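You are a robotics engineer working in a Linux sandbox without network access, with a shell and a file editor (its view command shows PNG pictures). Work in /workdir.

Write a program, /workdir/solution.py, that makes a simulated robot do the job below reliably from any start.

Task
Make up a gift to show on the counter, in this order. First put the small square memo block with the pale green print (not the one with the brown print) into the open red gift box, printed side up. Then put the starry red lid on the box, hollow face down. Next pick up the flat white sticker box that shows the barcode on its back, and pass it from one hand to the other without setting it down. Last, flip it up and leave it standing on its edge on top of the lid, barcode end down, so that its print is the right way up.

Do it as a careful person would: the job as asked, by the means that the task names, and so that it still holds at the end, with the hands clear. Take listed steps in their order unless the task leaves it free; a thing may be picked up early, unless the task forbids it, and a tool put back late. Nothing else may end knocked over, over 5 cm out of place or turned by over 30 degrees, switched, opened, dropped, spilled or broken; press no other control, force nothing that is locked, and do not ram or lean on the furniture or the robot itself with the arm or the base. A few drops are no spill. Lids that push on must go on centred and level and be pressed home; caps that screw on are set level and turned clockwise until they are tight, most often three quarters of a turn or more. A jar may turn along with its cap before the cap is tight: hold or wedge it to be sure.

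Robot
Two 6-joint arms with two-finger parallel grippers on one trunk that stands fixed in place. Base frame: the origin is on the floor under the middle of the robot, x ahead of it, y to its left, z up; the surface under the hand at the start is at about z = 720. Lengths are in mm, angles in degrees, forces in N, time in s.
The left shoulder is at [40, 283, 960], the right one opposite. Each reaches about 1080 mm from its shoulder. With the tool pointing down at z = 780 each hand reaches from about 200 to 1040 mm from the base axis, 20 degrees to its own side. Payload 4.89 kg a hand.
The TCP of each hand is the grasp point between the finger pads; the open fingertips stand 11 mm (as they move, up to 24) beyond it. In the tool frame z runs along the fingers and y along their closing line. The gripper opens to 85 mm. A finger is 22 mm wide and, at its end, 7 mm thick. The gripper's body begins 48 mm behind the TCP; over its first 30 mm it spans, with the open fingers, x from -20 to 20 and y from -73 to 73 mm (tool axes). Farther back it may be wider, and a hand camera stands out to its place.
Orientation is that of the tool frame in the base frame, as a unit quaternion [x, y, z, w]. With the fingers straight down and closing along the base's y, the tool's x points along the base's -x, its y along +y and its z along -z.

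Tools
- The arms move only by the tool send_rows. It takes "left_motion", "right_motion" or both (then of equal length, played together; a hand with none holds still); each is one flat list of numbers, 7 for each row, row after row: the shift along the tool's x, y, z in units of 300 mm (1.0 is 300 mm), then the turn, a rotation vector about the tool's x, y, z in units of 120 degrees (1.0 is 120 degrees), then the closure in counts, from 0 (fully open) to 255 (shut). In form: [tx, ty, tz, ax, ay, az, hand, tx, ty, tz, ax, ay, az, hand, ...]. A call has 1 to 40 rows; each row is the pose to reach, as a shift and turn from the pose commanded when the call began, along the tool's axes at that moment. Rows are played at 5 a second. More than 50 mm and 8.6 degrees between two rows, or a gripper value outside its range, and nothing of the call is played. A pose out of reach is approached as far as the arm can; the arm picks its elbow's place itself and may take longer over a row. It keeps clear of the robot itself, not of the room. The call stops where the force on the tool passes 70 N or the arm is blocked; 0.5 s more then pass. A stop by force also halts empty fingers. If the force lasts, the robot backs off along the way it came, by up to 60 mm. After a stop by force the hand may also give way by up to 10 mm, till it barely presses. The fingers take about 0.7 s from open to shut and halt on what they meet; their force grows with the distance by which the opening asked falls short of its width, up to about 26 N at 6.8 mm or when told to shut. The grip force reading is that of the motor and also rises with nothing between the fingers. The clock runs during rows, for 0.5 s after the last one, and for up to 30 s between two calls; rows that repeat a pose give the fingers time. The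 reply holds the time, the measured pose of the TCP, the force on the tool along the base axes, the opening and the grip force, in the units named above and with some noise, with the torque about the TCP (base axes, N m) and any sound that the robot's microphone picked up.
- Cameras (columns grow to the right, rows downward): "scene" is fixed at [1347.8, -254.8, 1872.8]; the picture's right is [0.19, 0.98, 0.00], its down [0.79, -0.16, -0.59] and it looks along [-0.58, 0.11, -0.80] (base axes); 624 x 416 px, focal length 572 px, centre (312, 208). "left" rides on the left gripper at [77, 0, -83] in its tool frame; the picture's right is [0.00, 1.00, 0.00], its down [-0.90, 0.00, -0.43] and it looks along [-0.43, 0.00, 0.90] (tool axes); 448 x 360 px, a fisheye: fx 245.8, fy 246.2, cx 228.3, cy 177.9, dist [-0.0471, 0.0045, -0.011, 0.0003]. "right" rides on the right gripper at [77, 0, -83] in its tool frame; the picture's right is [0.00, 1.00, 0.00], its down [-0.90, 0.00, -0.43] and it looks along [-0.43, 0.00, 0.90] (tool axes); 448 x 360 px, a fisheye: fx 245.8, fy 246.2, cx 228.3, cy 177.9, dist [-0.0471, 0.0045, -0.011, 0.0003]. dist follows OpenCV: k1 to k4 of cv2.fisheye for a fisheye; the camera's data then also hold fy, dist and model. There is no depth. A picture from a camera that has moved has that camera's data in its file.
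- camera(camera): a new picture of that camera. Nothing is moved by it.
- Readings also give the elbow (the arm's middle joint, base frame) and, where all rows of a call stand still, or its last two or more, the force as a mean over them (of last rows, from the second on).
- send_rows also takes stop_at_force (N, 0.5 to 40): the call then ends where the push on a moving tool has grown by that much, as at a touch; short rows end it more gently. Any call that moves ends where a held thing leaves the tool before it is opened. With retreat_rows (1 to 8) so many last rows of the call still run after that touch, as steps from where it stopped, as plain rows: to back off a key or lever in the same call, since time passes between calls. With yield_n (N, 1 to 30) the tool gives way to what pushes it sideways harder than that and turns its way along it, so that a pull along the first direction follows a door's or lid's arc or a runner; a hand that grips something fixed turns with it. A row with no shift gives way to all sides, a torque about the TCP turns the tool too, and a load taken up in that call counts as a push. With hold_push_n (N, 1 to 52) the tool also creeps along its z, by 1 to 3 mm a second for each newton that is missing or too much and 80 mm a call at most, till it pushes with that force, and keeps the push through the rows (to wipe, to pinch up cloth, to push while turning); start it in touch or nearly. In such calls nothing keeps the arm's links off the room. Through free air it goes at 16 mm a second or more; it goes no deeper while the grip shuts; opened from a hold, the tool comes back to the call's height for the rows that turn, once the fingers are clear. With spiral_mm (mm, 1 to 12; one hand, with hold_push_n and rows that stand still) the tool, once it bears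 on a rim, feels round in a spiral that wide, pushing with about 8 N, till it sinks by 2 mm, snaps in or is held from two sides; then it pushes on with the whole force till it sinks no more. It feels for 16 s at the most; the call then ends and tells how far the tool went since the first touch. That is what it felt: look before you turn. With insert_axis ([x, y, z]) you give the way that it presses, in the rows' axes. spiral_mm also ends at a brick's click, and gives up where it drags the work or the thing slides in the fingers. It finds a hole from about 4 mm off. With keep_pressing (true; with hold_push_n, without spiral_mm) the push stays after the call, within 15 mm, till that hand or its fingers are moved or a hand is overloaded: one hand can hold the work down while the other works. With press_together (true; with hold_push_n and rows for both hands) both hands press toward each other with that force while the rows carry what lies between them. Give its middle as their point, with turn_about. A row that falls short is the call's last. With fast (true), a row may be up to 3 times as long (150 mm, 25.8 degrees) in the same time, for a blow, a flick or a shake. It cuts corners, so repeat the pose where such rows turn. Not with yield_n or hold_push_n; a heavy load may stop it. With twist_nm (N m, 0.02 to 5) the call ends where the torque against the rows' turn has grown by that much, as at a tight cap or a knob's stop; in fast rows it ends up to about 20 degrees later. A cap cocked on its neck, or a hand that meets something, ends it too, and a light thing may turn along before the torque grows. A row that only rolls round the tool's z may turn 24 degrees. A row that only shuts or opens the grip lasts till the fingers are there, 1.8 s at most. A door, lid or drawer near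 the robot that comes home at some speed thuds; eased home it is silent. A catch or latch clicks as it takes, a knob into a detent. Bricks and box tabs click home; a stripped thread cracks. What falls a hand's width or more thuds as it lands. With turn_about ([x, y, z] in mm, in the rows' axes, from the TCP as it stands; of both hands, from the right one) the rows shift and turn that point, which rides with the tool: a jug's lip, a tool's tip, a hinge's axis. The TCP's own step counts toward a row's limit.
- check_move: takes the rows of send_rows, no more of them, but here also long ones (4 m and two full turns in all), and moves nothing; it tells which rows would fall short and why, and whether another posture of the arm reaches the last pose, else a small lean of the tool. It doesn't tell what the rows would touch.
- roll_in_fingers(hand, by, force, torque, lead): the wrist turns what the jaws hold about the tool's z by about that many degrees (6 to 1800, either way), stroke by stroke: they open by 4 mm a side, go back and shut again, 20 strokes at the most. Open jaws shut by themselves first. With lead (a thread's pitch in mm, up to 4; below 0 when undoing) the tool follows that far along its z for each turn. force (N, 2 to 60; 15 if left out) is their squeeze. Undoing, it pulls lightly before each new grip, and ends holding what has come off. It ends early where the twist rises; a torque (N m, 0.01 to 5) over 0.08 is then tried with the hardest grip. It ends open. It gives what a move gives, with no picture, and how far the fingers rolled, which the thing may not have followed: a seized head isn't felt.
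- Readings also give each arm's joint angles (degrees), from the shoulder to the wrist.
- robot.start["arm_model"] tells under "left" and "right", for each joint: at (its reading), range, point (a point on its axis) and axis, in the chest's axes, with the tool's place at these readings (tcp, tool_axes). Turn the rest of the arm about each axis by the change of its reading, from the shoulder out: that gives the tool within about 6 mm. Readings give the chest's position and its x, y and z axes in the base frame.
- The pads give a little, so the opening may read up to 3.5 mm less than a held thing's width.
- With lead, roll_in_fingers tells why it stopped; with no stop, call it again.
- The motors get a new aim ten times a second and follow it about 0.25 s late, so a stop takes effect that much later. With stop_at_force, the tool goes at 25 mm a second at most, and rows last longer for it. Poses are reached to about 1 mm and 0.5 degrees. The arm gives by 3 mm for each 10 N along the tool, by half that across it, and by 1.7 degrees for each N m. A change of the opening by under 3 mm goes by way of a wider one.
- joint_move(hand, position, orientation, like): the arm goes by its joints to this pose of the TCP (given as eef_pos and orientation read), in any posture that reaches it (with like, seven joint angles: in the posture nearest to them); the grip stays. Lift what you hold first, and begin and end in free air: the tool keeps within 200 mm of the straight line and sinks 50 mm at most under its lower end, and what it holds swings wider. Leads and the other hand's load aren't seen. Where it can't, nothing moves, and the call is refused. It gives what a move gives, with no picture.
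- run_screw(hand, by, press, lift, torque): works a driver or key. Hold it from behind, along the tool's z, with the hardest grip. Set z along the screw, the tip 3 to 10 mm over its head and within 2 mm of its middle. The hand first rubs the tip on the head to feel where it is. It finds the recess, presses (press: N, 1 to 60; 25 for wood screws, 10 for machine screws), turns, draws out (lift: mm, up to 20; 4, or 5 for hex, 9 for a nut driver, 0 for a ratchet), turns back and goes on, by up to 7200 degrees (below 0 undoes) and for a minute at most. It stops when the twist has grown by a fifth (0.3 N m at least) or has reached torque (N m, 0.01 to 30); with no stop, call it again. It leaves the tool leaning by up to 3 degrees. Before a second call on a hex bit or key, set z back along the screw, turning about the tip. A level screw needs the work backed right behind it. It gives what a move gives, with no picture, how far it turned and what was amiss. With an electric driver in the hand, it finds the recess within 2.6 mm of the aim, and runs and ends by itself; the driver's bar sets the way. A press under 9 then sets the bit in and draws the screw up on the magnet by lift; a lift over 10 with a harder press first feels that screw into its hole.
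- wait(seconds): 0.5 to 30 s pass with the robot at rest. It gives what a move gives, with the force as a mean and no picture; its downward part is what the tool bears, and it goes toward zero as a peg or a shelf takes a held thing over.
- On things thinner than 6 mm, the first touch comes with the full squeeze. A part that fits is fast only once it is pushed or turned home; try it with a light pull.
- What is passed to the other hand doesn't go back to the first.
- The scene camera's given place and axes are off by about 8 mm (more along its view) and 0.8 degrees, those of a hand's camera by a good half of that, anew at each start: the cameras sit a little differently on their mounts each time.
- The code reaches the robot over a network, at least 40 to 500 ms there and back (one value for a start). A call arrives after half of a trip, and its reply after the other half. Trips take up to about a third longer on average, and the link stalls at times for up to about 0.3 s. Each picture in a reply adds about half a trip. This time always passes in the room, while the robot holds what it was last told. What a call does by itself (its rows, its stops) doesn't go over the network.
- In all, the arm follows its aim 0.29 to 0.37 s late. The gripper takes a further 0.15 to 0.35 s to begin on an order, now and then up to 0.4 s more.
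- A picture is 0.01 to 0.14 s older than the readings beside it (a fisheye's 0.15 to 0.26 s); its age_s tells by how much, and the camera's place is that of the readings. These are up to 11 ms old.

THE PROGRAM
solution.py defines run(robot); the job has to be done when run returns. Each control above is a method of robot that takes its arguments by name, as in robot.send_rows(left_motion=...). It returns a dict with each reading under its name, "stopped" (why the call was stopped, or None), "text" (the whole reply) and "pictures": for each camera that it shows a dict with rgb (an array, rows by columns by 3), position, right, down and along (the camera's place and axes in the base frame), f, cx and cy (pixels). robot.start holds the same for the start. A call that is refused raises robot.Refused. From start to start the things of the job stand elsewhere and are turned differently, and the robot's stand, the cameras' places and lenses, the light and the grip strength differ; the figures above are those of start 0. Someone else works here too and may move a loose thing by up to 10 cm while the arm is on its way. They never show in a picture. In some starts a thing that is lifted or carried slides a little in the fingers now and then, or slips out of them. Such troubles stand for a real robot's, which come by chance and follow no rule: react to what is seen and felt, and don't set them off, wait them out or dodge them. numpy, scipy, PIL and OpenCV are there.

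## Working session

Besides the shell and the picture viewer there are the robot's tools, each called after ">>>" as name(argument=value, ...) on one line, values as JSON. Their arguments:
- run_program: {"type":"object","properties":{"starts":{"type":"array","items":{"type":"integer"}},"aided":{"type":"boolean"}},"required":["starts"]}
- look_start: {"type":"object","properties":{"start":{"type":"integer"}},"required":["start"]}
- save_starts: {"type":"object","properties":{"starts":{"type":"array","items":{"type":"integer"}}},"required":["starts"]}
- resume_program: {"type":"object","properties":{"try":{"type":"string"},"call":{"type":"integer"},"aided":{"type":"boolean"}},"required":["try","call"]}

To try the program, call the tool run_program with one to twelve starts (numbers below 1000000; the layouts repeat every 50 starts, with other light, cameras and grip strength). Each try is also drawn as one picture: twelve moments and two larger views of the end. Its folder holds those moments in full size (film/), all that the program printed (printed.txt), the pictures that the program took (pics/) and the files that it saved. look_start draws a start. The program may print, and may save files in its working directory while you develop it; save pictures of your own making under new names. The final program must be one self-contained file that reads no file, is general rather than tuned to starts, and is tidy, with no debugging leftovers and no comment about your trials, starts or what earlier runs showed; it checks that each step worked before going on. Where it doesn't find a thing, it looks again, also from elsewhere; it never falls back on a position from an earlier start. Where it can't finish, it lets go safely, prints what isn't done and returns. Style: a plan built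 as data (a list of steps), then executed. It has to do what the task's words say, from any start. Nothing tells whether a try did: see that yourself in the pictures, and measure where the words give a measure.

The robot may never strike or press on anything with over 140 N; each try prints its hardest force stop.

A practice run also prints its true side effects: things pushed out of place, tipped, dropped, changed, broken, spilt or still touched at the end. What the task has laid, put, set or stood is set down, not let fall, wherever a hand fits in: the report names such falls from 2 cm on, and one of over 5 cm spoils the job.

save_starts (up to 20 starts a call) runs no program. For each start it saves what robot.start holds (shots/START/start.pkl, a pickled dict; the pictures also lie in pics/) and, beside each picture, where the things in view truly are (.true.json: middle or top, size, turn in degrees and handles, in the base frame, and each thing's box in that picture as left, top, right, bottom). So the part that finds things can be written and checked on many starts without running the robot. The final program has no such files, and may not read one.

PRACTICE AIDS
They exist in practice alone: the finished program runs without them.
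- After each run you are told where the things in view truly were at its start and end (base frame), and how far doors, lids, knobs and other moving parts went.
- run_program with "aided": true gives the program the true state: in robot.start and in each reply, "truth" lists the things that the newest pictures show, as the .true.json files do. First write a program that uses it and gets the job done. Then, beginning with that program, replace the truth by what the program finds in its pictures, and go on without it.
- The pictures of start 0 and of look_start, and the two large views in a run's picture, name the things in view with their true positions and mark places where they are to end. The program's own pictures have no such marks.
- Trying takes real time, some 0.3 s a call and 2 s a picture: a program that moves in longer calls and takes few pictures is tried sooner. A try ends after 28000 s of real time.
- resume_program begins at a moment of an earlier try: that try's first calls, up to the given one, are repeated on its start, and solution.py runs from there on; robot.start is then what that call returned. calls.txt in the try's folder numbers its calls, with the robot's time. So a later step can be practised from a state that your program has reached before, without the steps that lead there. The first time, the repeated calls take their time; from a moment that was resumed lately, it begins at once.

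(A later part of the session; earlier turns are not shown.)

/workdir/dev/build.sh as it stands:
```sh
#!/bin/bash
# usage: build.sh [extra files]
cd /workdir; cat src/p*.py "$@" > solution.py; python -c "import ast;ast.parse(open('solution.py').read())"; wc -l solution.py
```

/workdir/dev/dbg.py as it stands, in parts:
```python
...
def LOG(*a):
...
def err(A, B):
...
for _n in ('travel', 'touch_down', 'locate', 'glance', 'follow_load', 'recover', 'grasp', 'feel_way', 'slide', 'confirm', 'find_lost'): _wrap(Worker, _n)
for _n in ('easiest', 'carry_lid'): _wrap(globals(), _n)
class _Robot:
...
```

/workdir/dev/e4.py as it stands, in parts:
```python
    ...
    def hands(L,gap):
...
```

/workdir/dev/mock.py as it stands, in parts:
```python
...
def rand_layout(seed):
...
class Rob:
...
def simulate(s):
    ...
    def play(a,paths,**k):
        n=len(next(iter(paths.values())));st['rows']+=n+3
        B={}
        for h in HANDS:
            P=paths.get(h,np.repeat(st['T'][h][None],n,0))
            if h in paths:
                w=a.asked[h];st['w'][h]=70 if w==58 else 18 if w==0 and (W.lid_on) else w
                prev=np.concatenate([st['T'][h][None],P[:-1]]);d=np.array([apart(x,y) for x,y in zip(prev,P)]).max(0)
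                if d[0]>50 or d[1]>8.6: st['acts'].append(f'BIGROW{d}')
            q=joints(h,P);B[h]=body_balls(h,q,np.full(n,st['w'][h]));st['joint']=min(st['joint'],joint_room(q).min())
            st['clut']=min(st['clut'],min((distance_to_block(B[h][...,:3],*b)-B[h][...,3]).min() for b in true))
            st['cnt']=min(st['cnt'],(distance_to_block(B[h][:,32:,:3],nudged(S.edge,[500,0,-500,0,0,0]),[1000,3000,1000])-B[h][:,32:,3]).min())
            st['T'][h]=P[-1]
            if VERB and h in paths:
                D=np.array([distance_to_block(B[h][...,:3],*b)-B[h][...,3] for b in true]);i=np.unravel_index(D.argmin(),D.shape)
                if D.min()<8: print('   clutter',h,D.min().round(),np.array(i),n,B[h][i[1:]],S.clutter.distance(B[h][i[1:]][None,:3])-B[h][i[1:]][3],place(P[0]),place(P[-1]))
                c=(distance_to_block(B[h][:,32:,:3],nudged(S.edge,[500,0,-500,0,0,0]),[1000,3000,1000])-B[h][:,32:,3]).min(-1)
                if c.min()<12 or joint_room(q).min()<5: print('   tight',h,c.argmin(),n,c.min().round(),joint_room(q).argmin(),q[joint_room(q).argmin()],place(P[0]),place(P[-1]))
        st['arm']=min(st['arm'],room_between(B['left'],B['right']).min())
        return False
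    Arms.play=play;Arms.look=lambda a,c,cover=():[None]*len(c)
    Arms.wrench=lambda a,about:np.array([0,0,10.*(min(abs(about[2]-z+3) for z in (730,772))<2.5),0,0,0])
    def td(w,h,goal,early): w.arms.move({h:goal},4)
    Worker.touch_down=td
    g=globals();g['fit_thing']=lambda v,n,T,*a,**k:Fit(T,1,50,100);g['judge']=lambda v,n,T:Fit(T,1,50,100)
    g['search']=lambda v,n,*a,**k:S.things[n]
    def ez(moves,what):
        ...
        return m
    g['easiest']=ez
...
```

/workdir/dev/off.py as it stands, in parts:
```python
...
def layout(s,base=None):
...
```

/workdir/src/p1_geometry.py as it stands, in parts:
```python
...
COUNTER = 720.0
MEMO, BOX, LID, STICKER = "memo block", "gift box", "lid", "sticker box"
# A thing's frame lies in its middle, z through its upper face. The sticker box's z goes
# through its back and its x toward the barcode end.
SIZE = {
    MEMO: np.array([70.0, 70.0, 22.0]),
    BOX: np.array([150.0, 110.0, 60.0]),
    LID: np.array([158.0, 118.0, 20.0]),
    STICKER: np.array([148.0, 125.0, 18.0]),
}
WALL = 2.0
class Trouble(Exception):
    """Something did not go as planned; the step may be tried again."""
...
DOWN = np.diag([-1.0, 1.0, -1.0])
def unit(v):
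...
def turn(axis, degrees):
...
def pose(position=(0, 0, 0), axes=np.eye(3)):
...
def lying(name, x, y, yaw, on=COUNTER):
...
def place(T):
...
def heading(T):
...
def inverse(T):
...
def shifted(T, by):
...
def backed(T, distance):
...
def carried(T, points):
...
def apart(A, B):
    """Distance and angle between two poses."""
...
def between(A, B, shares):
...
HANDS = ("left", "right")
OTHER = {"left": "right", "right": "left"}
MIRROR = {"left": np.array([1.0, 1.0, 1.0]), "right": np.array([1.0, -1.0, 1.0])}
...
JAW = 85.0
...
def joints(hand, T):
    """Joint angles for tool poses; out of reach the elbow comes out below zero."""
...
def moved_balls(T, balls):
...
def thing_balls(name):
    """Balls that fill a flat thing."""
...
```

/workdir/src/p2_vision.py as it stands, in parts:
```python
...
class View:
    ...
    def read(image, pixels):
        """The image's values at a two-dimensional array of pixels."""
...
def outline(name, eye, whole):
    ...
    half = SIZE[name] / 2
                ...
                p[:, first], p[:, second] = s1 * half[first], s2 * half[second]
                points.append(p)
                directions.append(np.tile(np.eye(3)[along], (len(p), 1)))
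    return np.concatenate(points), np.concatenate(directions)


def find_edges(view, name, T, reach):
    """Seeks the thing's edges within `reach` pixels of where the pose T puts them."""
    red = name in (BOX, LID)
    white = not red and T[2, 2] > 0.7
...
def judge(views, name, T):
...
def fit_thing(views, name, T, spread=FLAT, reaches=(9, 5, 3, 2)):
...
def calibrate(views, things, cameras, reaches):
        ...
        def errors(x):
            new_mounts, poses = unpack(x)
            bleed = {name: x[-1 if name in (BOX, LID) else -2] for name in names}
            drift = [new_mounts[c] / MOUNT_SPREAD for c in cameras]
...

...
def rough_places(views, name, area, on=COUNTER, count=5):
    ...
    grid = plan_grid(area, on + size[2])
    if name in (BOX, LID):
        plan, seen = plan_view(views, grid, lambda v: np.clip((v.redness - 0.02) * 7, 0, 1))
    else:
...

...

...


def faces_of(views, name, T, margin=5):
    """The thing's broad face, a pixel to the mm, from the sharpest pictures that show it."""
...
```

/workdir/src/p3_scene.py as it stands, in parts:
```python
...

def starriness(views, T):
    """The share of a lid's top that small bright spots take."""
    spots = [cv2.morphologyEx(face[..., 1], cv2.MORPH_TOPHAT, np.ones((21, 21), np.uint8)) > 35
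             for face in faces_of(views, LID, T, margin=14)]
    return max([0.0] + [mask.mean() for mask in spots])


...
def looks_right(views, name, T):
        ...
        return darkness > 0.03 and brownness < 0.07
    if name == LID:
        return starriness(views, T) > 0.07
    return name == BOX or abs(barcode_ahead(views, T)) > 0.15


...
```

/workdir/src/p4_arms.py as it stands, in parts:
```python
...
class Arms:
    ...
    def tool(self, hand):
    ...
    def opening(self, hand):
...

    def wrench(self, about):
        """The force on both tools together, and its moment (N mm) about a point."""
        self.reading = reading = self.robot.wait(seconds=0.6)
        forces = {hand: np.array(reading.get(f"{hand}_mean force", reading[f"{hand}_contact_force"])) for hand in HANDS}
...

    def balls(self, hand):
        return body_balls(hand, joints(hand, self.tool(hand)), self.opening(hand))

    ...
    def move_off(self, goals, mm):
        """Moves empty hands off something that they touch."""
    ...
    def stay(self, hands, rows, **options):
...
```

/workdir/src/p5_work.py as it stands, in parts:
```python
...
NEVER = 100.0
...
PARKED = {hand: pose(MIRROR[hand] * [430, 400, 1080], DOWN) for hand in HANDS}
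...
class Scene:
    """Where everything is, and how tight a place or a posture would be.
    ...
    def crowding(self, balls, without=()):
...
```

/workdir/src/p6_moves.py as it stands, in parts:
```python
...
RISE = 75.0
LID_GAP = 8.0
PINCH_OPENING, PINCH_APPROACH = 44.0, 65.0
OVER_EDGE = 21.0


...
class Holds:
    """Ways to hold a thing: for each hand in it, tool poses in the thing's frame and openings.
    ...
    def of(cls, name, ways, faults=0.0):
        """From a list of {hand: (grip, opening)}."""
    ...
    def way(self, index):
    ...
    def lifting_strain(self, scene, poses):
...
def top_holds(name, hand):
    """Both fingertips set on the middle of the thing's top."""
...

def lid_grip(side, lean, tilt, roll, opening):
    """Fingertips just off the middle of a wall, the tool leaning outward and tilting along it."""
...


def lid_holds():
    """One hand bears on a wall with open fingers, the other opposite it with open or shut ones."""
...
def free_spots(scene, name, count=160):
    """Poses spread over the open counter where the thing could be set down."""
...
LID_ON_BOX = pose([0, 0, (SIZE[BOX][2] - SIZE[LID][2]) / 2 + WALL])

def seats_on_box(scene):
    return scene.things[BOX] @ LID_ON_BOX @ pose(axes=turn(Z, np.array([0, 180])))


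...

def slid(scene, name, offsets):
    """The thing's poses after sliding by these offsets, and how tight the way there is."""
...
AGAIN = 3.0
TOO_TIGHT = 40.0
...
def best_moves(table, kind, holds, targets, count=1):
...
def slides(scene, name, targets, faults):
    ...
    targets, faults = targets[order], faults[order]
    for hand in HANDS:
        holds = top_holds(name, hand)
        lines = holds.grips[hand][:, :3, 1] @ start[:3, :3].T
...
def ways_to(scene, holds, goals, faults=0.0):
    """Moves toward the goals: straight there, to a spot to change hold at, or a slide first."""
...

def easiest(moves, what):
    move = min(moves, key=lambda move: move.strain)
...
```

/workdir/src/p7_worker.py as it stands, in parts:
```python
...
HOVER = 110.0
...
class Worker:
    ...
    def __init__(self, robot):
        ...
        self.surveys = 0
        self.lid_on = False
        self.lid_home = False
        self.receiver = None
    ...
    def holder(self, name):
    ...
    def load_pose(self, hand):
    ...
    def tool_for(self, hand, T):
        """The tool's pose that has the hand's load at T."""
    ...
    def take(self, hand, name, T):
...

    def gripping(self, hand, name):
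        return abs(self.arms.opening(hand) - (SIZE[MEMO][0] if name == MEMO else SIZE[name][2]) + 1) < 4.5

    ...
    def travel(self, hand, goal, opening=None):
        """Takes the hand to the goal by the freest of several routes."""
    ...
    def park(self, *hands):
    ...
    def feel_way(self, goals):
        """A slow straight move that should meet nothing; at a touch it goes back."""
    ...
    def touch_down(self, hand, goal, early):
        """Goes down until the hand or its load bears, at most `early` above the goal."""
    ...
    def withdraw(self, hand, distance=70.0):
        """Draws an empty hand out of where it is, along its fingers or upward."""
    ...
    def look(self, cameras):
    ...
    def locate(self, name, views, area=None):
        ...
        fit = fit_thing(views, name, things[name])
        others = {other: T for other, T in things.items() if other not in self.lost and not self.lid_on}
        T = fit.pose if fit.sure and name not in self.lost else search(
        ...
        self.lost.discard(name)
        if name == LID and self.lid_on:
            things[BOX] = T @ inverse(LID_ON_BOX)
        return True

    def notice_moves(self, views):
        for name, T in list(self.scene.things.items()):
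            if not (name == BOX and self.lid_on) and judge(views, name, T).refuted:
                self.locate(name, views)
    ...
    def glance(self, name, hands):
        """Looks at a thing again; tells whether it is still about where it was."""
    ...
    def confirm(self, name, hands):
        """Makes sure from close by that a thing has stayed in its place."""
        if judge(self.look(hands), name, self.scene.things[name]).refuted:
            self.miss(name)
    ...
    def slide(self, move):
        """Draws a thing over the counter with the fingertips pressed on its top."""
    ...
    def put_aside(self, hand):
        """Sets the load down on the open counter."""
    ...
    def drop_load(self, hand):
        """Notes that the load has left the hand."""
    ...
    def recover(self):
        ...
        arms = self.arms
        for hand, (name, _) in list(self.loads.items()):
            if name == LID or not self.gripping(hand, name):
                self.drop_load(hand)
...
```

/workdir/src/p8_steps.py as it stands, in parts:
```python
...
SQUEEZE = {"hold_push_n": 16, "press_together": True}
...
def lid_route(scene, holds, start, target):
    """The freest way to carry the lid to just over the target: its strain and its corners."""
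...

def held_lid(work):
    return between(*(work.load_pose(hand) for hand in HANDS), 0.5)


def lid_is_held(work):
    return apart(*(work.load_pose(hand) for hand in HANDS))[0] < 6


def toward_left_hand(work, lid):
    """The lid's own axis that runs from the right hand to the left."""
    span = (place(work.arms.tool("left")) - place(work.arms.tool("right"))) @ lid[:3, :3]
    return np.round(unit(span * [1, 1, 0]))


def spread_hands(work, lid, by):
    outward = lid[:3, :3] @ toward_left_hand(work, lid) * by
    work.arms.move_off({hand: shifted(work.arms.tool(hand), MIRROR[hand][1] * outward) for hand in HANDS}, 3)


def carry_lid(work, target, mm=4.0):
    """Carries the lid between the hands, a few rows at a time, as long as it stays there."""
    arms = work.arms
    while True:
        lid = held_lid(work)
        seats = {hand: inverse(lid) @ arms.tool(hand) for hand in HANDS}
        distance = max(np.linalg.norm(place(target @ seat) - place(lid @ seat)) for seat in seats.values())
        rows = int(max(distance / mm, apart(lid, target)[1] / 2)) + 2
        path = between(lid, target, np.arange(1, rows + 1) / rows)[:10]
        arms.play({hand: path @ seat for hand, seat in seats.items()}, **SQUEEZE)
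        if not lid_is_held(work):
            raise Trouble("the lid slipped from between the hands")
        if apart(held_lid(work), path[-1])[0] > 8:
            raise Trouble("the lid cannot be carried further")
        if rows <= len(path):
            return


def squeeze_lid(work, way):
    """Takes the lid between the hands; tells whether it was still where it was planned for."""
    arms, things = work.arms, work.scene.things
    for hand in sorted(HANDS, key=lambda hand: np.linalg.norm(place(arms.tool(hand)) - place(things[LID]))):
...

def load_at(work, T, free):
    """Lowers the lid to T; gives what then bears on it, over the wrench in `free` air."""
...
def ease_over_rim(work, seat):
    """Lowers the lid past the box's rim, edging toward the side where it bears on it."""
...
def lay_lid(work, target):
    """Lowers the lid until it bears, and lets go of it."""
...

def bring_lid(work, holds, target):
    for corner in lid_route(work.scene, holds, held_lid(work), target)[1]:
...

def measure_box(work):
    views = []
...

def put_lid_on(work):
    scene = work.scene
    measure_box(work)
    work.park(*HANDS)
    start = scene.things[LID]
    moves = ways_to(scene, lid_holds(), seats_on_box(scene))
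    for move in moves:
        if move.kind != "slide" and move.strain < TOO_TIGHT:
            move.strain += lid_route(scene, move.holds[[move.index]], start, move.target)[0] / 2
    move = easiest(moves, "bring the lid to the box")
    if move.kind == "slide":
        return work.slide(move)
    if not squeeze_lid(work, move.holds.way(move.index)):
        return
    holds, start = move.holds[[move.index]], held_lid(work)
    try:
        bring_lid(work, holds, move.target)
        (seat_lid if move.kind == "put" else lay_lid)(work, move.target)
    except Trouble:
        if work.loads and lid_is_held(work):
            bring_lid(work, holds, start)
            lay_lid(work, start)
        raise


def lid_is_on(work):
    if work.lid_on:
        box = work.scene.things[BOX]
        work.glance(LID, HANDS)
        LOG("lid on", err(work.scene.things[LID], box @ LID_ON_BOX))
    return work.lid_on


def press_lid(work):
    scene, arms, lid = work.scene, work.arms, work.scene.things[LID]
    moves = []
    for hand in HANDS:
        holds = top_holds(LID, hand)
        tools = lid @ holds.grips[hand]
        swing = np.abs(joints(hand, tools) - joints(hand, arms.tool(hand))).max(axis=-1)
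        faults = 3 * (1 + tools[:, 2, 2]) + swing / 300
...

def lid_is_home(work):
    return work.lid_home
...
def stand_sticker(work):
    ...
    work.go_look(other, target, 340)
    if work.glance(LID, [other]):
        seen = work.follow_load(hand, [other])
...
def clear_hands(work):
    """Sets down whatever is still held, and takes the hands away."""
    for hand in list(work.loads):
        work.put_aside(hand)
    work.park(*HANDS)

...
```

```bash
cd /workdir; export OMP_NUM_THREADS=1 OPENBLAS_NUM_THREADS=1; cat > dev/h1.py <<'E'
import os; os.environ['X']='1'
exec(open('/workdir/dev/mock.py').read().split("if __name__")[0])
H=lid_holds()
def ext():
    broad=[(l,0,0,JAW) for l in (26,18,34)]
    extra=[(l,0,180,JAW) for l in (8,16,26)]+[(10,0,0,JAW)]
    ways=[]
    for a,b in (*product(extra,broad),*product(broad,extra)):
        for side in range(0,360,90): ways.append({'left':lid_grip(side,*a),'right':lid_grip(side+180,*b)})
    return Holds.of(LID,ways,0.2)
E2=ext()
for s in list(range(30))+list(range(30,60)):
    S=layout(s) if s<30 else layout(rand_layout(s),s%12)
    box=S.things[BOX]
    a=H.lifting_strain(S,seats_on_box(S)).min();b=E2.lifting_strain(S,seats_on_box(S)).min()
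    out=f"{s} box{place(box)[:2]} h{heading(box):.0f} base {a:.1f} ext {b:.1f}"
    if a>2:
        for far,rot in ((0,25),(42,0),(42,25),(100,0)):
            best=(1e9,)
            for ang,r in product(range(90,360,45) if far else [0],{-rot,0,rot}):
                S.things[BOX]=shifted(box,turn(Z,ang)@X*far)@pose(axes=turn(Z,r))
                best=min(best,(round(H.lifting_strain(S,seats_on_box(S)[:1]).min(),1),ang,r))
            out+=f" | {far},{rot}: {best[0]} a{best[1]} r{best[2]}"
        print(out,flush=True)
E
time python dev/h1.py
```

```text
2 box[887. 171.] h-121 base 21.9 ext 101.5 | 0,25: 1.3 a0 r-25 | 42,0: 1.8 a180 r0 | 42,25: 0.4 a225 r-25 | 100,0: 0.0 a225 r0
15 box[821. 106.] h74 base 16.6 ext 3.8 | 0,25: 1.0 a0 r-25 | 42,0: 2.1 a270 r0 | 42,25: 0.4 a180 r-25 | 100,0: 0.0 a225 r0
19 box[832.  63.] h-31 base 10.9 ext 15.6 | 0,25: 3.7 a0 r-25 | 42,0: 2.7 a135 r0 | 42,25: 0.4 a135 r25 | 100,0: 0.4 a225 r0
20 box[861. 125.] h131 base 2.6 ext 104.2 | 0,25: 2.6 a0 r0 | 42,0: 0.4 a225 r0 | 42,25: 0.4 a180 r-25 | 100,0: 0.4 a180 r0
real	0m34.264s
user	0m32.849s
sys	0m0.983s
```

```bash
cd /workdir; export OMP_NUM_THREADS=1 OPENBLAS_NUM_THREADS=1; cp -r src dev/src_013; cat > dev/ed.py <<'E'
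def sub(f, a, b, n=1):
    p = f'/workdir/src/{f}'; import glob; p = glob.glob(p + '*')[0]; s = open(p).read()
    assert s.count(a) >= 1 and (n == 0 or s.count(a) == n), (f, s.count(a), a)
    open(p, 'w').write(s.replace(a, b))
def span(f, a, z, b):
    import glob; p = glob.glob(f'/workdir/src/{f}*')[0]; s = open(p).read()
    assert s.count(a) == 1, (f, s.count(a), a); i = s.index(a); j = s.index(z, i) if z else len(s)
    open(p, 'w').write(s[:i] + b + s[j:])
E
cat > /tmp/e1.py <<'E'
exec(open('/workdir/dev/ed.py').read())
sub('p1','''MEMO, BOX, LID, STICKER = "memo block", "gift box", "lid", "sticker box"
''','''MEMO, BOX, LID, GIFT, STICKER = "memo block", "gift box", "lid", "closed box", "sticker box"
RED = (BOX, LID, GIFT)
''')
sub('p1','''    STICKER: np.array([148.0''','''    GIFT: np.array([158.0, 118.0, 62.0]),
    STICKER: np.array([148.0''')
sub('p2','''                points.append(p)
''','''                if name == GIFT:
                    p[p[:, 2] < half[2] - SIZE[LID][2], :2] *= SIZE[BOX][:2] / SIZE[LID][:2]
                points.append(p)
''')
sub('p2','red = name in (BOX, LID)','red = name in RED')
sub('p2','x[-1 if name in (BOX, LID) else -2]','x[-1 if name in RED else -2]')
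sub('p2','    if name in (BOX, LID):\n        plan','    if name in RED:\n        plan')
sub('p3','def starriness(views, T):','def starriness(views, name, T):')
sub('p3','faces_of(views, LID, T, margin=14)','faces_of(views, name, T, margin=14)')
sub('p3','''    if name == LID:
        return starriness(views, T) > 0.07''','''    if name in (LID, GIFT):
        return starriness(views, name, T) > 0.07''')
sub('p4','''    def wrench(self, about):''','''    def force(self, hand):
        return np.array(self.reading.get(f"{hand}_mean force", self.reading[f"{hand}_contact_force"]))

    def wrench(self, about):''')
span('p4','        self.reading = reading = self.robot.wait(seconds=0.6)','    def balls(self','''        self.reading = self.robot.wait(seconds=0.6)
        moments = [1000 * np.array(self.reading[f"{hand}_moment"])
                   + np.cross(place(self.tool(hand)) - about, self.force(hand)) for hand in HANDS]
        return np.concatenate([sum(self.force(hand) for hand in HANDS), sum(moments)])

''')
sub('p6','''def lid_grip(side''','''def wall_holds(hand):
    """Pinches on the open box's walls, from above."""
    ways = []
    for side, flip, lean in product(range(0, 360, 90), (90, -90), (0, -20, 20)):
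        out = turn(Z, side) @ X
        position = out * (np.abs(out) @ SIZE[BOX] - WALL) / 2 + Z * (SIZE[BOX][2] / 2 + 4)
        ways.append({hand: (pose(position, turn(Z, side + flip) @ turn(Y, lean) @ DOWN), WALL_OPENING)})
    return Holds.of(BOX, ways)


def lid_grip(side''')
sub('p6','OVER_EDGE = 21.0\n','WALL_OPENING = 28.0\nOVER_EDGE = 21.0\n')
span('p6','def seats_on_box(scene):','def slid(scene','''def seats_on(box):
    return box @ LID_ON_BOX @ pose(axes=turn(Z, np.array([0, 180])))


def stands_on_lid(scene):
    """Poses of the sticker box on its barcode end on the lid, and how far across the lid each is."""
    yaws = np.arange(0, 360, 15)
    poses = scene.things[GIFT] @ pose([0, 0, (SIZE[GIFT][2] + SIZE[STICKER][0]) / 2], turn(Z, yaws) @ turn(Y, 90))
    return poses, 1.5 * np.cos(np.radians(yaws)) ** 8


''')
sub('p6','''def easiest(moves, what):''','''def box_nudges(scene, holds):
    """For each hand, the best small shift of the box to where the lid's holds have more room."""
    box, moves = scene.things[BOX], []
    targets = np.array([lying(BOX, *(place(box) + turn(Z, angle) @ X * 38)[:2], heading(box) + twist)
                        for angle, twist in product(range(0, 360, 45), (-20, 0, 20))])
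    takes = holds.lifting_strain(scene, scene.things[LID][None])
    takes = np.minimum(takes, takes.min() + AGAIN + 1)
    faults = []
    for target in targets:
        after = Scene({**scene.things, BOX: target}, scene.edge, scene.clutter)
        balls = moved_balls(shifted(target, -15 * Z), thing_balls(LID))
        faults.append((takes + holds.lifting_strain(after, seats_on(target))).min() + scene.crowding(balls, [BOX]))
    inside = carried(inverse(scene.edge), place(targets))[:, 0] > SIZE[BOX][0] / 2
    for hand in HANDS:
        walls = wall_holds(hand)
        table = walls.lifting_strain(scene, box[None]) + walls.lifting_strain(scene, targets) + faults
        moves += best_moves(table + NEVER * ~inside + AGAIN / 2, "nudge", walls, targets)
    return moves


def easiest(moves, what):''')
# worker
sub('p7','''        self.lid_on = False
''','''        self.box_nudged = False
''')
sub('p7',' if other not in self.lost and not self.lid_on}',' if other not in self.lost}')
sub('p7','''        if name == LID and self.lid_on:
            things[BOX] = T @ inverse(LID_ON_BOX)
''','')
sub('p7','if not (name == BOX and self.lid_on) and judge(','if judge(')
sub('p7','''    def gripping(self, hand, name):
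''','''    def hold_on(self, name):
        """The present hold on a thing."""
        return Holds.of(name, [{hand: (inverse(seat), self.arms.opening(hand))
                                for hand, (held, seat) in self.loads.items() if held == name}])

    def across(self, lid):
        """The lid's axis that runs from the right hand to the left."""
        span = (place(self.arms.tool("left")) - place(self.arms.tool("right"))) @ lid[:3, :3]
        return lid[:3, :3] @ np.round(unit(span * [1, 1, 0]))

    def squeezing(self):
        """Whether the lid is still between the hands."""
        left, right = (self.load_pose(hand) for hand in HANDS)
        push = (self.arms.force("left") - self.arms.force("right")) / 2
        return abs((place(left) - place(right)) @ self.across(left)) < 4 and push @ self.across(left) > 4

    def gripping(self, hand, name):
        if name == LID:
            return self.squeezing()
''')
span('p7','''        for hand, (name, _) in list(self.loads.items()):
            if name == LID or''','        for hand in HANDS:\n            if max(apart(arms.tool(hand), PARKED','''        for hand in [hand for hand, (name, _) in self.loads.items() if not self.gripping(hand, name)]:
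            self.drop_load(hand)
''')
span('p8','def held_lid(work):','def load_at(','''def held_lid(work):
    return between(*(work.load_pose(hand) for hand in HANDS), 0.5)


def spread_hands(work, lid, by):
    outward = work.across(lid) * by
    work.arms.move_off({hand: shifted(work.arms.tool(hand), MIRROR[hand][1] * outward) for hand in HANDS}, 3)


def carry_lid(work, target, mm=4.0):
    """Carries the lid between the hands, a few rows at a time, as long as it stays there."""
    while True:
        starts = {hand: work.load_pose(hand) for hand in HANDS}
        distance, angle = np.max([apart(work.arms.tool(hand), work.tool_for(hand, target)) for hand in HANDS], axis=0)
        rows = int(max(distance / mm, angle / 2)) + 2
        shares = np.arange(1, rows + 1)[:10] / rows
        paths = {hand: work.tool_for(hand, between(start, target, shares)) for hand, start in starts.items()}
        work.arms.play(paths, **SQUEEZE)
        if not work.squeezing():
            raise Trouble("the lid slipped from between the hands")
        if max(apart(work.arms.tool(hand), path[-1])[0] for hand, path in paths.items()) > 8:
            raise Trouble("the lid cannot be carried further")
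        if rows <= len(shares):
            return


def squeeze_lid(work, way):
    """Takes the lid between the hands; tells whether it was still where it was planned for."""
    arms, things = work.arms, work.scene.things
    for hand in sorted(HANDS, key=lambda hand: np.linalg.norm(place(arms.tool(hand)) - place(things[LID]))):
        work.travel(hand, shifted(things[LID], RISE * Z) @ way[hand][0], way[hand][1])
    if not work.glance(LID, HANDS):
        return False
    lid = things[LID]
    arms.move({hand: shifted(lid, 30 * Z) @ grip for hand, (grip, _) in way.items()}, 15)
    work.feel_way({hand: lid @ grip for hand, (grip, _) in way.items()})
    work.confirm(LID, HANDS)
    spread_hands(work, lid, 2 - LID_GAP)
    arms.stay(HANDS, 8, **SQUEEZE)
    felt = {hand: shifted(arms.tool(hand) @ inverse(grip), MIRROR[hand][1] * (LID_GAP + 0.5) * work.across(lid))
            for hand, (grip, _) in way.items()}
    LOG("squeezed", [err(T, lid) for T in felt.values()])
    if apart(*felt.values())[0] > 7:
        spread_hands(work, lid, LID_GAP)
        raise Trouble("the lid is not between the hands")
    broad = [T for hand, T in felt.items() if way[hand][1]]
    middle = between(broad[0], broad[-1], 0.5)
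    for hand in HANDS:
        work.take(hand, LID, lying(LID, *place(middle)[:2], heading(middle)))
    return True


def follow_lid(work):
    """Measures how far the lid has slid sideways between the hands."""
    lid = held_lid(work)
    sideways = np.abs(np.cross(Z, work.across(lid) @ lid[:3, :3])).round()
    views = work.arms.look(HANDS)
    fit = fit_thing(views, LID, lid, np.array([*(10 * sideways), 0, 0, 0]), (20, 10, 5, 3))
    full = fit_thing(views, LID, lid, np.array([10, 10, 10, 5, 5, 5.]), (20, 10, 5, 3))
    LOG("in hand", err(fit.pose, lid), fit, err(full.pose, lid), full)
    if fit.support > 0.5:
        for hand in HANDS:
            work.take(hand, LID, work.load_pose(hand) @ inverse(lid) @ fit.pose)


''')
span('p8','def bring_lid(work','def measure_box(','''def bring_lid(work, target):
    for corner in lid_route(work.scene, work.hold_on(LID), held_lid(work), target)[1]:
        carry_lid(work, corner)


def put_lid_aside(work):
    scene = work.scene
    spots = free_spots(scene, LID)
    detours = np.array([apart(held_lid(work), spot) for spot in spots]) @ [1 / 200, 1 / 60]
    moves = best_moves(work.hold_on(LID).lifting_strain(scene, spots) + detours, "put", None, spots, 6)
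    for move in moves:
        move.strain += lid_route(scene, work.hold_on(LID), held_lid(work), move.target)[0]
    target = easiest(moves, "set the lid down").target
    bring_lid(work, target)
    lay_lid(work, target)


def seat_lid(work, seat):
    """With the lid held over the box: makes sure that the box is still there, and lays the lid on it."""
    things = work.scene.things
    follow_lid(work)
    work.notice_moves(work.look(["scene"]))
    if min(sum(apart(T, seat)) for T in seats_on(things[BOX])) > 6:
        raise Trouble("the gift box has been moved")
    lay_lid(work, ease_over_rim(work, seat))
    lid = things.pop(LID)
    things[GIFT] = lying(GIFT, *place(lid)[:2], heading(lid))
    del things[BOX]


def nudge_box(work, move):
    """Draws the open box a little way over the counter by one of its walls."""
    arms, things = work.arms, work.scene.things
    (hand, (grip, opening)), = move.holds.way(move.index).items()
    work.park(OTHER[hand])
    work.travel(hand, backed(things[BOX] @ grip, HOVER), opening)
    if work.glance(BOX, [hand]):
        arms.move({hand: backed(things[BOX] @ grip, 35)}, 20)
        work.feel_way({hand: things[BOX] @ grip})
        arms.grip(hand, 0.0)
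        work.box_nudged = True
        arms.move({hand: shifted(move.target @ grip, Z)}, 4, 2)
        things[BOX] = move.target
        arms.grip(hand, opening)
        work.withdraw(hand)


''')
span('p8','def put_lid_on(work):','def lid_is_home(','''def put_lid_on(work):
    scene, holds = work.scene, lid_holds()
    if work.holder(LID):
        return put_lid_aside(work)
    measure_box(work)
    work.park(*HANDS)
    moves = ways_to(scene, holds, seats_on(scene.things[BOX]))
    for move in moves:
        if move.kind != "slide" and move.strain < TOO_TIGHT:
            move.strain += lid_route(scene, move.holds[[move.index]], scene.things[LID], move.target)[0] / 2
    if not work.box_nudged and min(move.strain for move in moves) > AGAIN:
        moves += box_nudges(scene, holds)
    move = easiest(moves, "bring the lid to the box")
    if move.kind == "slide":
        work.slide(move)
    elif move.kind == "nudge":
        nudge_box(work, move)
    elif squeeze_lid(work, move.holds.way(move.index)):
        bring_lid(work, move.target)
        (seat_lid if move.kind == "put" else lay_lid)(work, move.target)


def lid_is_on(work):
    if GIFT not in work.scene.things:
        return False
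    work.glance(GIFT, HANDS)
    return True


def press_lid(work):
    scene, arms, gift = work.scene, work.arms, work.scene.things[GIFT]
    moves = []
    for hand in HANDS:
        holds = top_holds(GIFT, hand)
        tools = gift @ holds.grips[hand]
        swing = np.abs(joints(hand, tools) - joints(hand, arms.tool(hand))).max(axis=-1)
        faults = 3 * (1 + tools[:, 2, 2]) + swing / 300
        moves += best_moves(holds.lifting_strain(scene, gift[None]) + faults[:, None], "press", holds, gift[None])
    move = easiest(moves, "press the lid")
    (hand, (grip, opening)), = move.holds.way(move.index).items()
    work.park(OTHER[hand])
    work.travel(hand, backed(gift @ grip, HOVER), opening)
    if work.glance(GIFT, [hand]):
        goal = scene.things[GIFT] @ grip
        arms.move({hand: shifted(goal, 30 * Z)}, 20)
        work.touch_down(hand, goal, 22)
        arms.stay([hand], 8, hold_push_n=12)
        work.lid_home = abs(place(arms.tool(hand))[2] - place(goal)[2] + 1) < 4
        LOG("proud", place(arms.tool(hand))[2] - place(goal)[2])
        arms.move_off({hand: shifted(arms.tool(hand), 20 * Z)}, 8)
        work.withdraw(hand)


''')
sub('p8','if work.glance(LID, [other]):','if work.glance(GIFT, [other]):')
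sub('p8','''    for hand in list(work.loads):
        work.put_aside(hand)
''','''    if work.holder(LID):
        put_lid_aside(work)
    for hand in list(work.loads):
        work.put_aside(hand)
''')
E
python /tmp/e1.py
sed -i 's/18 if w==0 and (W.lid_on) else w/18 if w==0 and (GIFT in S.things) else w/; s/^    Worker.touch_down=td/    Worker.touch_down=td;Worker.squeezing=lambda w:True/' dev/mock.py
sed -i "s/for _n in ('easiest', 'carry_lid')/for _n in ('easiest', 'carry_lid', 'nudge_box', 'put_lid_aside')/" dev/dbg.py
(python dev/mock.py 0 2 10 13 > /tmp/m1.txt 2>&1 &) ; python dev/mock.py 15 19 20 3; sleep 20; cat /tmp/m1.txt
```

```text
15 OK t281 cpu68 clut-7 cnt21 arm2.1 jnt3 mem-putl:0.8 gif-nudgel:2.4 lid-putN:1.1 clo-pressl:0.1 sti-slidel:4.4 sti-pinchl:0.3 sti-pass:1.8 sti-pass:1.8 sti-putr:0.0
19 OK t275 cpu62 clut-7 cnt21 arm2.1 jnt3 mem-putr:0.9 gif-nudgel:2.4 lid-putN:1.3 clo-pressr:0.2 sti-slidel:4.9 sti-pinchl:0.7 sti-pass:1.8 sti-pass:1.8 sti-putr:0.0
20 OK t259 cpu64 clut31 cnt2 arm2.1 jnt0 mem-putr:0.8 gif-nudgel:2.7 lid-putN:1.5 clo-pressl:0.1 sti-slidel:4.6 sti-pinchr:0.9 sti-pass:1.4 sti-pass:1.4 sti-putl:0.0
3 OK t248 cpu64 clut23 cnt24 arm0.8 jnt7 mem-putl:0.8 lid-slider:4.2 lid-putN:1.1 clo-pressl:0.1 sti-slidel:3.7 sti-pinchr:0.2 sti-pass:1.1 sti-pass:1.1 sti-putl:0.0
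0 OK t222 cpu47 clut31 cnt1 arm1.1 jnt0 mem-putl:0.6 lid-putN:1.1 clo-pressr:0.1 sti-slidel:4.7 sti-pinchr:1.0 sti-pass:1.2 sti-pass:1.2 sti-putl:0.0
2 OK t255 cpu73 clut17 cnt24 arm0.8 jnt7 mem-putl:0.6 gif-nudgel:4.3 lid-putN:3.2 clo-pressl:0.1 sti-slidel:3.7 sti-pinchr:0.2 sti-pass:1.1 sti-pass:1.1 sti-putl:0.0
10 OK t333 cpu77 clut-4 cnt18 arm0.8 jnt9 mem-putl:0.8 lid-slider:8.2 lid-shiftN:5.9 lid-putN:1.2 clo-pressl:0.2 sti-slidel:4.3 sti-pinchr:0.1 sti-pass:1.2 sti-pass:1.2 sti-putl:0.1
```

```bash
cd /workdir; export OMP_NUM_THREADS=1 OPENBLAS_NUM_THREADS=1; dev/build.sh dev/dbg.py; V=1 python dev/mock.py 15 10 0 2>&1 | grep -E "clutter|tight|OK|FAIL" | cut -c1-220
```

```text
2007 solution.py
   clutter left -7.0 [ 2 31 36] 38 [517.4 446.6 849.   20. ] [40.6] [590.4 231.7 757. ] [527.8 398.4 757. ]
   clutter left 1.0 [ 2  0 36] 5 [508.7 469.9 851.2  20. ] [34.8] [527.8 398.4 759.2] [527.8 398.4 777. ]
   clutter left 1.0 [ 2  0 36] 6 [508.7 469.9 876.5  20. ] [29.1] [527.8 398.4 784.5] [527.8 398.4 867. ]
   tight left 0 8 64.0 7 [ 28.8  54.2 110.9 255.  103.8  90. ] [678.9   9.1 930. ] [619.7  25.  930. ]
   tight left 0 27 89.0 0 [ 28.8  52.2 111.5 253.7 103.8  90. ] [619.7  25.  944. ] [ 430.  400. 1080.]
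15 OK t281 cpu64 clut-7 cnt21 arm2.1 jnt3 mem-putl:0.8 gif-nudgel:2.4 lid-putN:1.1 clo-pressl:0.1 sti-slidel:4.4 sti-pinchl:0.3 sti-pass:1.8 sti-pass:1.8 sti-putr:0.0
   clutter left -4.0 [ 2 37 34] 38 [616.2 391.9 872.   20. ] [36.3] [690.4 181.7 757. ] [627.8 348.4 757. ]
   clutter left -4.0 [ 2  1 34] 5 [616.2 391.9 878.6  20. ] [34.3] [627.8 348.4 759.2] [627.8 348.4 777. ]
   clutter left -4.0 [ 2  2 34] 6 [616.2 391.9 937.   20. ] [24.1] [627.8 348.4 784.5] [627.8 348.4 867. ]
10 OK t333 cpu81 clut-4 cnt18 arm0.8 jnt9 mem-putl:0.8 lid-slider:8.2 lid-shiftN:5.9 lid-putN:1.2 clo-pressl:0.2 sti-slidel:4.3 sti-pinchr:0.1 sti-pass:1.2 sti-pass:1.2 sti-putl:0.1
   tight right 25 29 39.0 28 [ 36.9  83.   84.8 257.7  66.9  90. ] [ 444.  -396.  1079.3] [504.5 200.2 729. ]
   tight right 3 4 33.0 0 [ 37.   83.   84.5 257.5  67.   90. ] [505.3 201.7 729. ] [509.5 208.9 729. ]
   tight right 13 14 1.0 0 [ 37.4  83.3  82.7 256.   67.4  90. ] [510.3 210.2 729. ] [537.  256.5 729. ]
   tight right 0 1 1.0 0 [ 39.5  85.7  72.2 247.9  69.5  90. ] [537.  256.5 729. ] [537.  256.5 729. ]
   tight right 0 2 1.0 0 [ 39.5  85.7  72.2 247.9  69.5  90. ] [537.  256.5 729. ] [537.  256.5 729. ]
   tight right 1 8 1.0 0 [ 39.5  85.3  72.5 247.8  69.5  90. ] [537.  256.5 731.8] [537.  256.5 779. ]
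   tight right 0 20 1.0 0 [ 39.5  78.2  78.4 246.6  69.5  90. ] [537.  256.5 787. ] [756.   -3.5 930. ]
0 OK t222 cpu46 clut31 cnt1 arm1.1 jnt0 mem-putl:0.6 lid-putN:1.1 clo-pressr:0.1 sti-slidel:4.7 sti-pinchr:1.0 sti-pass:1.2 sti-pass:1.2 sti-putl:0.0
```

>>> run_program(starts=[0,2,15,3], aided=true)

```text
start 0: the program ran to its end; ended at 510 s after 219 calls; force stops 0; side effects: none; picture: runs/014_start0/film.png
truly, at the start (base frame, mm): memo block middle [860.0, 27.0, 731.0], turned 90.0 degrees; red gift box top [753.0, 30.0, 721.0], turned 93.0 degrees; gift box lid middle [637.0, -379.0, 730.0], turned -119.0 degrees; red gift box middle [753.0, 30.0, 750.0], turned 93.0 degrees; winter sticker box middle [641.0, 230.0, 729.0], turned -90.0 degrees; shopping basket right handle middle [731.0, 503.0, 954.0], turned to 90.0 degrees (shut 90.0, open -12.0); spray bottle trigger middle [928.0, 375.0, 945.0], turned to -0.0 degrees (shut 0.0, open 20.0); sponge middle [855.0, 370.0, 736.0]; parcel middle [910.0, -370.0, 755.0], turned -93.0 degrees; spray bottle middle [965.0, 375.0, 855.0], turned 0.0 degrees
truly, at the end (base frame, mm): gift box lid middle [753.0, 30.0, 772.0], turned -87.0 degrees; red gift box middle [753.0, 30.0, 750.0], turned 93.0 degrees; winter sticker box middle [752.0, 30.0, 856.0], turned 94.0 degrees; shopping basket right handle middle [731.0, 503.0, 954.0], turned to 90.0 degrees (shut 90.0, open -12.0)
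truly, parts that move: shopping basket right handle turns from 90 (shut) to -12 (open) degrees: 90 at the start, 90 to 90 on the way, 90 at the end; spray bottle trigger turns from 0 (shut) to 20 (open) degrees: -0 at the start, -0 to -0 on the way, -0 at the end; shopping basket left handle turns from 90 (shut) to -12 (open) degrees: 90 at the start, 90 to 90 on the way, 90 at the end; sealer arm turns from -18 (shut) to 0 (open) degrees: -18 at the start, -18 to -18 on the way, -18 at the end
put the memo block into the gift box: the left hand missed the memo block
put the memo block into the gift box: stopped in row 8 (right hand): the held thing left the tool; the commanded pose is now the measured one
The gift is made up.

start 2: the program ran to its end; ended at 494 s after 193 calls; force stops 0; side effects: none; picture: runs/014_start2/film.png
truly, at the start (base frame, mm): memo block middle [735.0, 53.0, 731.0], turned 124.0 degrees; red gift box top [887.0, 171.0, 721.0], turned -121.0 degrees; gift box lid middle [749.0, -109.0, 730.0], turned -105.0 degrees; red gift box middle [887.0, 171.0, 750.0], turned -121.0 degrees; winter sticker box middle [691.0, 280.0, 729.0], turned -90.0 degrees; shopping basket right handle middle [781.0, 553.0, 954.0], turned to 90.0 degrees (shut 90.0, open -12.0); parcel middle [960.0, -320.0, 755.0], turned -93.0 degrees; shopping basket middle [780.0, 715.0, 835.0], turned -90.0 degrees; spray bottle trigger middle [978.0, 425.0, 945.0], turned to -0.0 degrees (shut 0.0, open 20.0); sponge middle [905.0, 420.0, 736.0]; marker pen middle [932.0, -475.0, 729.0], turned -15.0 degrees; spray bottle middle [1015.0, 425.0, 855.0], turned 0.0 degrees; shopping basket left handle middle [781.0, 877.0, 954.0], turned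 to 90.0 degrees (shut 90.0, open -12.0); pen pot middle [1050.0, -478.0, 769.0], turned -90.0 degrees
truly, at the end (base frame, mm): gift box lid middle [887.0, 132.0, 772.0], turned -101.0 degrees; red gift box middle [887.0, 133.0, 750.0], turned -101.0 degrees; winter sticker box middle [886.0, 132.0, 856.0], turned -86.0 degrees; shopping basket right handle middle [781.0, 553.0, 954.0], turned to 90.0 degrees (shut 90.0, open -12.0)
truly, parts that move: shopping basket right handle turns from 90 (shut) to -12 (open) degrees: 90 at the start, 90 to 90 on the way, 90 at the end; spray bottle trigger turns from 0 (shut) to 20 (open) degrees: -0 at the start, -0 to -0 on the way, -0 at the end; shopping basket left handle turns from 90 (shut) to -12 (open) degrees: 90 at the start, 90 to 90 on the way, 90 at the end
The gift is made up.

start 15: the program ran to its end; ended at 488 s after 200 calls; force stops 0; side effects: none; picture: runs/014_start15/film.png
truly, at the start (base frame, mm): memo block middle [705.0, -114.0, 731.0], turned 1.0 degrees; red gift box top [821.0, 106.0, 721.0], turned 74.0 degrees; gift box lid middle [613.0, -397.0, 730.0], turned 2.0 degrees; red gift box middle [821.0, 106.0, 750.0], turned 74.0 degrees; winter sticker box middle [591.0, 230.0, 729.0], turned -90.0 degrees; shopping basket right handle middle [681.0, 503.0, 954.0], turned to 90.0 degrees (shut 90.0, open -12.0); spray bottle trigger middle [878.0, 375.0, 945.0], turned to -0.0 degrees (shut 0.0, open 20.0); parcel middle [860.0, -370.0, 755.0], turned -93.0 degrees; sponge middle [805.0, 370.0, 736.0]; marker pen middle [832.0, -525.0, 729.0], turned -15.0 degrees; spray bottle middle [915.0, 375.0, 855.0], turned 0.0 degrees; pen pot middle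 [950.0, -528.0, 769.0], turned -90.0 degrees
truly, at the end (base frame, mm): gift box lid middle [793.0, 133.0, 772.0], turned 55.0 degrees; red gift box middle [795.0, 134.0, 750.0], turned 55.0 degrees; winter sticker box middle [795.0, 132.0, 856.0], turned -124.0 degrees; shopping basket right handle middle [681.0, 503.0, 954.0], turned to 90.0 degrees (shut 90.0, open -12.0); shopping basket middle [680.0, 665.0, 835.0], turned -90.0 degrees
truly, parts that move: shopping basket right handle turns from 90 (shut) to -12 (open) degrees: 90 at the start, 90 to 90 on the way, 90 at the end; spray bottle trigger turns from 0 (shut) to 20 (open) degrees: -0 at the start, -0 to -0 on the way, -0 at the end; shopping basket left handle turns from 90 (shut) to -12 (open) degrees: 90 at the start, 90 to 90 on the way, 90 at the end
The gift is made up.

start 3: the program ran to its end; ended at 472 s after 198 calls; force stops 0; side effects: winter box broken; picture: runs/014_start3/film.png
truly, at the start (base frame, mm): memo block middle [1000.0, 190.0, 731.0], turned 40.0 degrees; red gift box top [769.0, 86.0, 721.0], turned 160.0 degrees; gift box lid middle [908.0, -92.0, 730.0], turned 21.0 degrees; red gift box middle [769.0, 86.0, 750.0], turned 160.0 degrees; winter sticker box middle [691.0, 280.0, 729.0], turned -90.0 degrees; shopping basket right handle middle [781.0, 553.0, 954.0], turned to 90.0 degrees (shut 90.0, open -12.0); parcel middle [960.0, -320.0, 755.0], turned -93.0 degrees; marker pen middle [932.0, -475.0, 729.0], turned -15.0 degrees; shopping basket middle [780.0, 715.0, 835.0], turned -90.0 degrees
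truly, at the end (base frame, mm): gift box lid middle [769.0, 85.0, 772.0], turned -20.0 degrees; red gift box middle [768.0, 86.0, 750.0], turned 160.0 degrees; winter sticker box middle [768.0, 84.0, 856.0], turned -20.0 degrees; shopping basket right handle middle [781.0, 553.0, 954.0], turned to 90.0 degrees (shut 90.0, open -12.0)
truly, parts that move: shopping basket right handle turns from 90 (shut) to -12 (open) degrees: 90 at the start, 90 to 90 on the way, 90 at the end; spray bottle trigger turns from 0 (shut) to 20 (open) degrees: -0 at the start, -0 to -0 on the way, -0 at the end; shopping basket left handle turns from 90 (shut) to -12 (open) degrees: 90 at the start, 90 to 90 on the way, 90 at the end; sealer arm turns from -18 (shut) to 0 (open) degrees: -18 at the start, -18 to -18 on the way, -18 at the end; embossing lever turns from -30 (shut) to 0 (open) degrees: -30 at the start, -30 to -30 on the way, -30 at the end
The gift is made up.
```

```bash
cd /workdir; export OMP_NUM_THREADS=1; grep -v truth runs/014_start3/log.txt | sed -n '/pick up the sticker/,$p' | cut -c1-230; cat runs/014_start3/printed.txt; ls runs/014_start3
```

```text
 325.4 #142 r676 ===== pick up the sticker box {sticker box:[[691.0, 279.5, 729.0] h-0.0 z[0.0, 0.0, 1.0]],closed box:[[768.4, 84.3, 751.0] h-20.1 z[0.0, 0.0, 1.0]]}
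 325.4 #142 r676 find_lost  -> None
 325.4 #142 r677 easiest take the sticker box -> Move(3.70,slide,sticker box,{'left': ('[[0.0, 0.0, 28.0] h-30.0 z[0.0, 0.0, -1.0]]', 60.0)},[[631.0, 319.5, 729.0] h-0.0 z[0.0, 0.0, 1.0]])
 331.4 #143 r685 travel  left [[691.0, 279.5, 867.0] h-30.0 z[0.0, 0.0, -1.0]] 60.00 -> None
 332.7 #146 r691 locate  sticker box [left] -> True [[690.1, 279.9, 729.0] h0.1 z[0.0, 0.0, 1.0]]
 332.7 #146 r691 glance  sticker box [left] -> True
 340.2 #149 r701 touch_down  left [[690.1, 279.9, 757.0] h-29.9 z[0.0, 0.0, -1.0]] 8 -> None
 341.4 #151 r705 confirm  sticker box [left] -> None
 351.2 #157 r723 locate  sticker box [left] -> True [[633.5, 317.5, 729.0] h-0.2 z[0.0, 0.0, 1.0]]
 351.2 #157 r723 glance  sticker box [left] -> True
 351.2 #157 r723 slide  Move(3.70,slide,sticker box,{'left': ('[[0.0, 0.0, 28.0] h-30.0 z[0.0, 0.0, -1.0]]', 60.0)},[[631.0, 319.5, 729.0] h-0.0 z[0.0, 0.0, 1.0]]) -> None
 351.2 #157 r723 find_lost  -> None
 351.2 #157 r725 easiest take the sticker box -> Move(0.21,pinch,sticker box,{'right': ('[[-59.0, -42.0, 0.0] h-45.0 z[0.71, 0.71, 0.0]]', 44.0)},[[633.5, 317.5, 729.0] h-0.2 z[0.0, 0.0, 1.0]])
 360.1 #158 r737 travel  left [[430.0, 400.0, 1080.0] h180.0 z[0.0, 0.0, -1.0]] 85.00 -> None
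 367.7 #159 r748 travel  right [[528.2, 229.9, 729.0] h-45.2 z[0.71, 0.7, 0.0]] 44.00 -> None
 372.1 #160 r755 travel  left [[660.4, 270.9, 963.8] h120.0 z[-0.09, 0.15, -0.98]] 85.00 -> None
 373.3 #163 r761 locate  sticker box [left] -> True [[635.2, 316.7, 729.0] h-0.2 z[0.0, 0.0, 1.0]]
 373.3 #163 r761 glance  sticker box [left] -> True
 378.3 #164 r768 travel  left [[430.0, 400.0, 1080.0] h180.0 z[0.0, 0.0, -1.0]] 85.00 -> None
 383.7 #166 r774 feel_way  {right:[[576.1, 274.9, 729.0] h-45.2 z[0.71, 0.7, 0.0]]} -> None
 386.8 #168 r779 grasp  right sticker box [[635.2, 316.7, 729.0] h-0.2 z[0.0, 0.0, 1.0]] -> None
 389.3 #169 r784 ===== pass the sticker box to the other hand {closed box:[[768.4, 84.3, 751.0] h-20.1 z[0.0, 0.0, 1.0]]}
 389.3 #169 r784 find_lost  -> None
 389.3 #169 r789 easiest pass the sticker box -> Move(1.05,pass,sticker box,{'right': ('[[-57.3, -41.8, 0.0] h-45.1 z[0.71, 0.71, -0.0]]', 44.0), 'left': ('[[-59.0, 0.0, 0.0] h75.0 z[0.97, -0.26, 0.0]]', 44.0)},[[850.0, -50.0, 930
 400.6 #170 r810 travel  right [[792.7, -91.8, 930.0] h-45.1 z[0.71, 0.71, -0.0]] -> None
 407.2 #171 r824 travel  left [[729.8, -93.2, 1131.5] h20.0 z[0.47, 0.17, -0.87]] 85.00 -> None
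 408.4 #173 r829 follow_load  right [left] -> True
 408.4 #173 r830 easiest pass the sticker box -> Move(1.09,pass,sticker box,{'right': ('[[-55.6, -41.5, -0.0] h-45.2 z[0.71, 0.7, -0.0]]', 44.0), 'left': ('[[-59.0, 0.0, 0.0] h75.0 z[0.97, -0.26, 0.0]]', 44.0)},[[851.1, -48.6, 929
 414.5 #174 r841 travel  left [[729.2, -32.2, 929.7] h75.2 z[0.97, -0.25, -0.0]] 44.00 -> None
 418.4 #175 r848 feel_way  {left:[[792.1, -48.8, 929.4] h75.2 z[0.97, -0.25, -0.0]]} -> None
 418.4 #176 r853 SOUND None  [429.9, -396.0, 1171.1]
left joints allow a turn about the tool's z of: [80.0, -260.0]
chest position: [-0.0, -0.0, 960.1]
chest axes: [[1.0, 0.0, 0.0], [0.0, 1.0, 0.0], [0.0, 0.0, 1.0]]
heard: crack
 422.2 #177 r856 grasp  left sticker box [[851.2, -48.5, 929.2] h0.2 z[0.0, 0.0, 1.0]] -> None
 426.4 #179 r865 ===== stand the sticker box on the lid {closed box:[[768.4, 84.3, 751.0] h-20.1 z[0.0, 0.0, 1.0]]}
 426.4 #179 r865 find_lost  -> None
 433.5 #180 r879 travel  right [[430.0, -400.0, 1080.0] h180.0 z[0.0, 0.0, -1.0]] 85.00 -> None
 433.5 #180 r879 easiest stand the sticker box -> Move(0.00,put,sticker box,{'left': ('[[-58.3, 1.1, -0.5] h75.0 z[0.97, -0.26, -0.0]]', 44.0)},[[768.4, 84.3, 856.0] h69.9 z[0.34, 0.94, 0.0]])
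 440.5 #181 r894 travel  left [[767.2, 84.1, 959.3] h160.1 z[0.24, -0.09, -0.97]] -> None
 445.6 #182 r904 travel  right [[738.9, -82.9, 1040.4] h-100.0 z[0.12, 0.7, -0.71]] 85.00 -> None
 446.8 #185 r911 locate  closed box [right] -> True [[769.6, 86.9, 751.0] h-20.1 z[0.0, 0.0, 1.0]]
 446.8 #185 r911 glance  closed box [right] -> True
 448.7 #187 r915 follow_load  left [right] -> True
 448.7 #187 r915 upright seen True [-1.2, 0.8, -1.6, -0.0, -0.1, -0.9]
 455.3 #190 r928 touch_down  left [[767.8, 83.9, 913.4] h160.1 z[0.23, -0.09, -0.97]] 20 -> None
 464.8 #193 r941 travel  left [[430.0, 400.0, 1080.0] h180.0 z[0.0, 0.0, -1.0]] 85.00 -> None
 465.9 #197 r948 stands [2.7, -0.0, -1.3, -1.5, 2.2, -0.2] fit(s=0.72,f=61,n=188) [fit(s=0.00,f=0,n=0),fit(s=0.60,f=23,n=94),fit(s=0.84,f=35,n=94)]
 465.9 #197 r948 ===== take the hands away {closed box:[[769.6, 86.9, 751.0] h-20.1 z[0.0, 0.0, 1.0]],sticker box:[[768.6, 84.5, 858.6] h177.2 z[0.34, 0.94, -0.0]]}
 465.9 #197 r948 find_lost  -> None
 472.1 #198 r955 travel  right [[430.0, -400.0, 1080.0] h180.0 z[0.0, 0.0, -1.0]] 85.00 -> None
The gift is made up.
calls.txt
film
film.png
log.txt
pics
pics.pkl
printed.txt
rows.txt
scene.pkl
solution.py
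```

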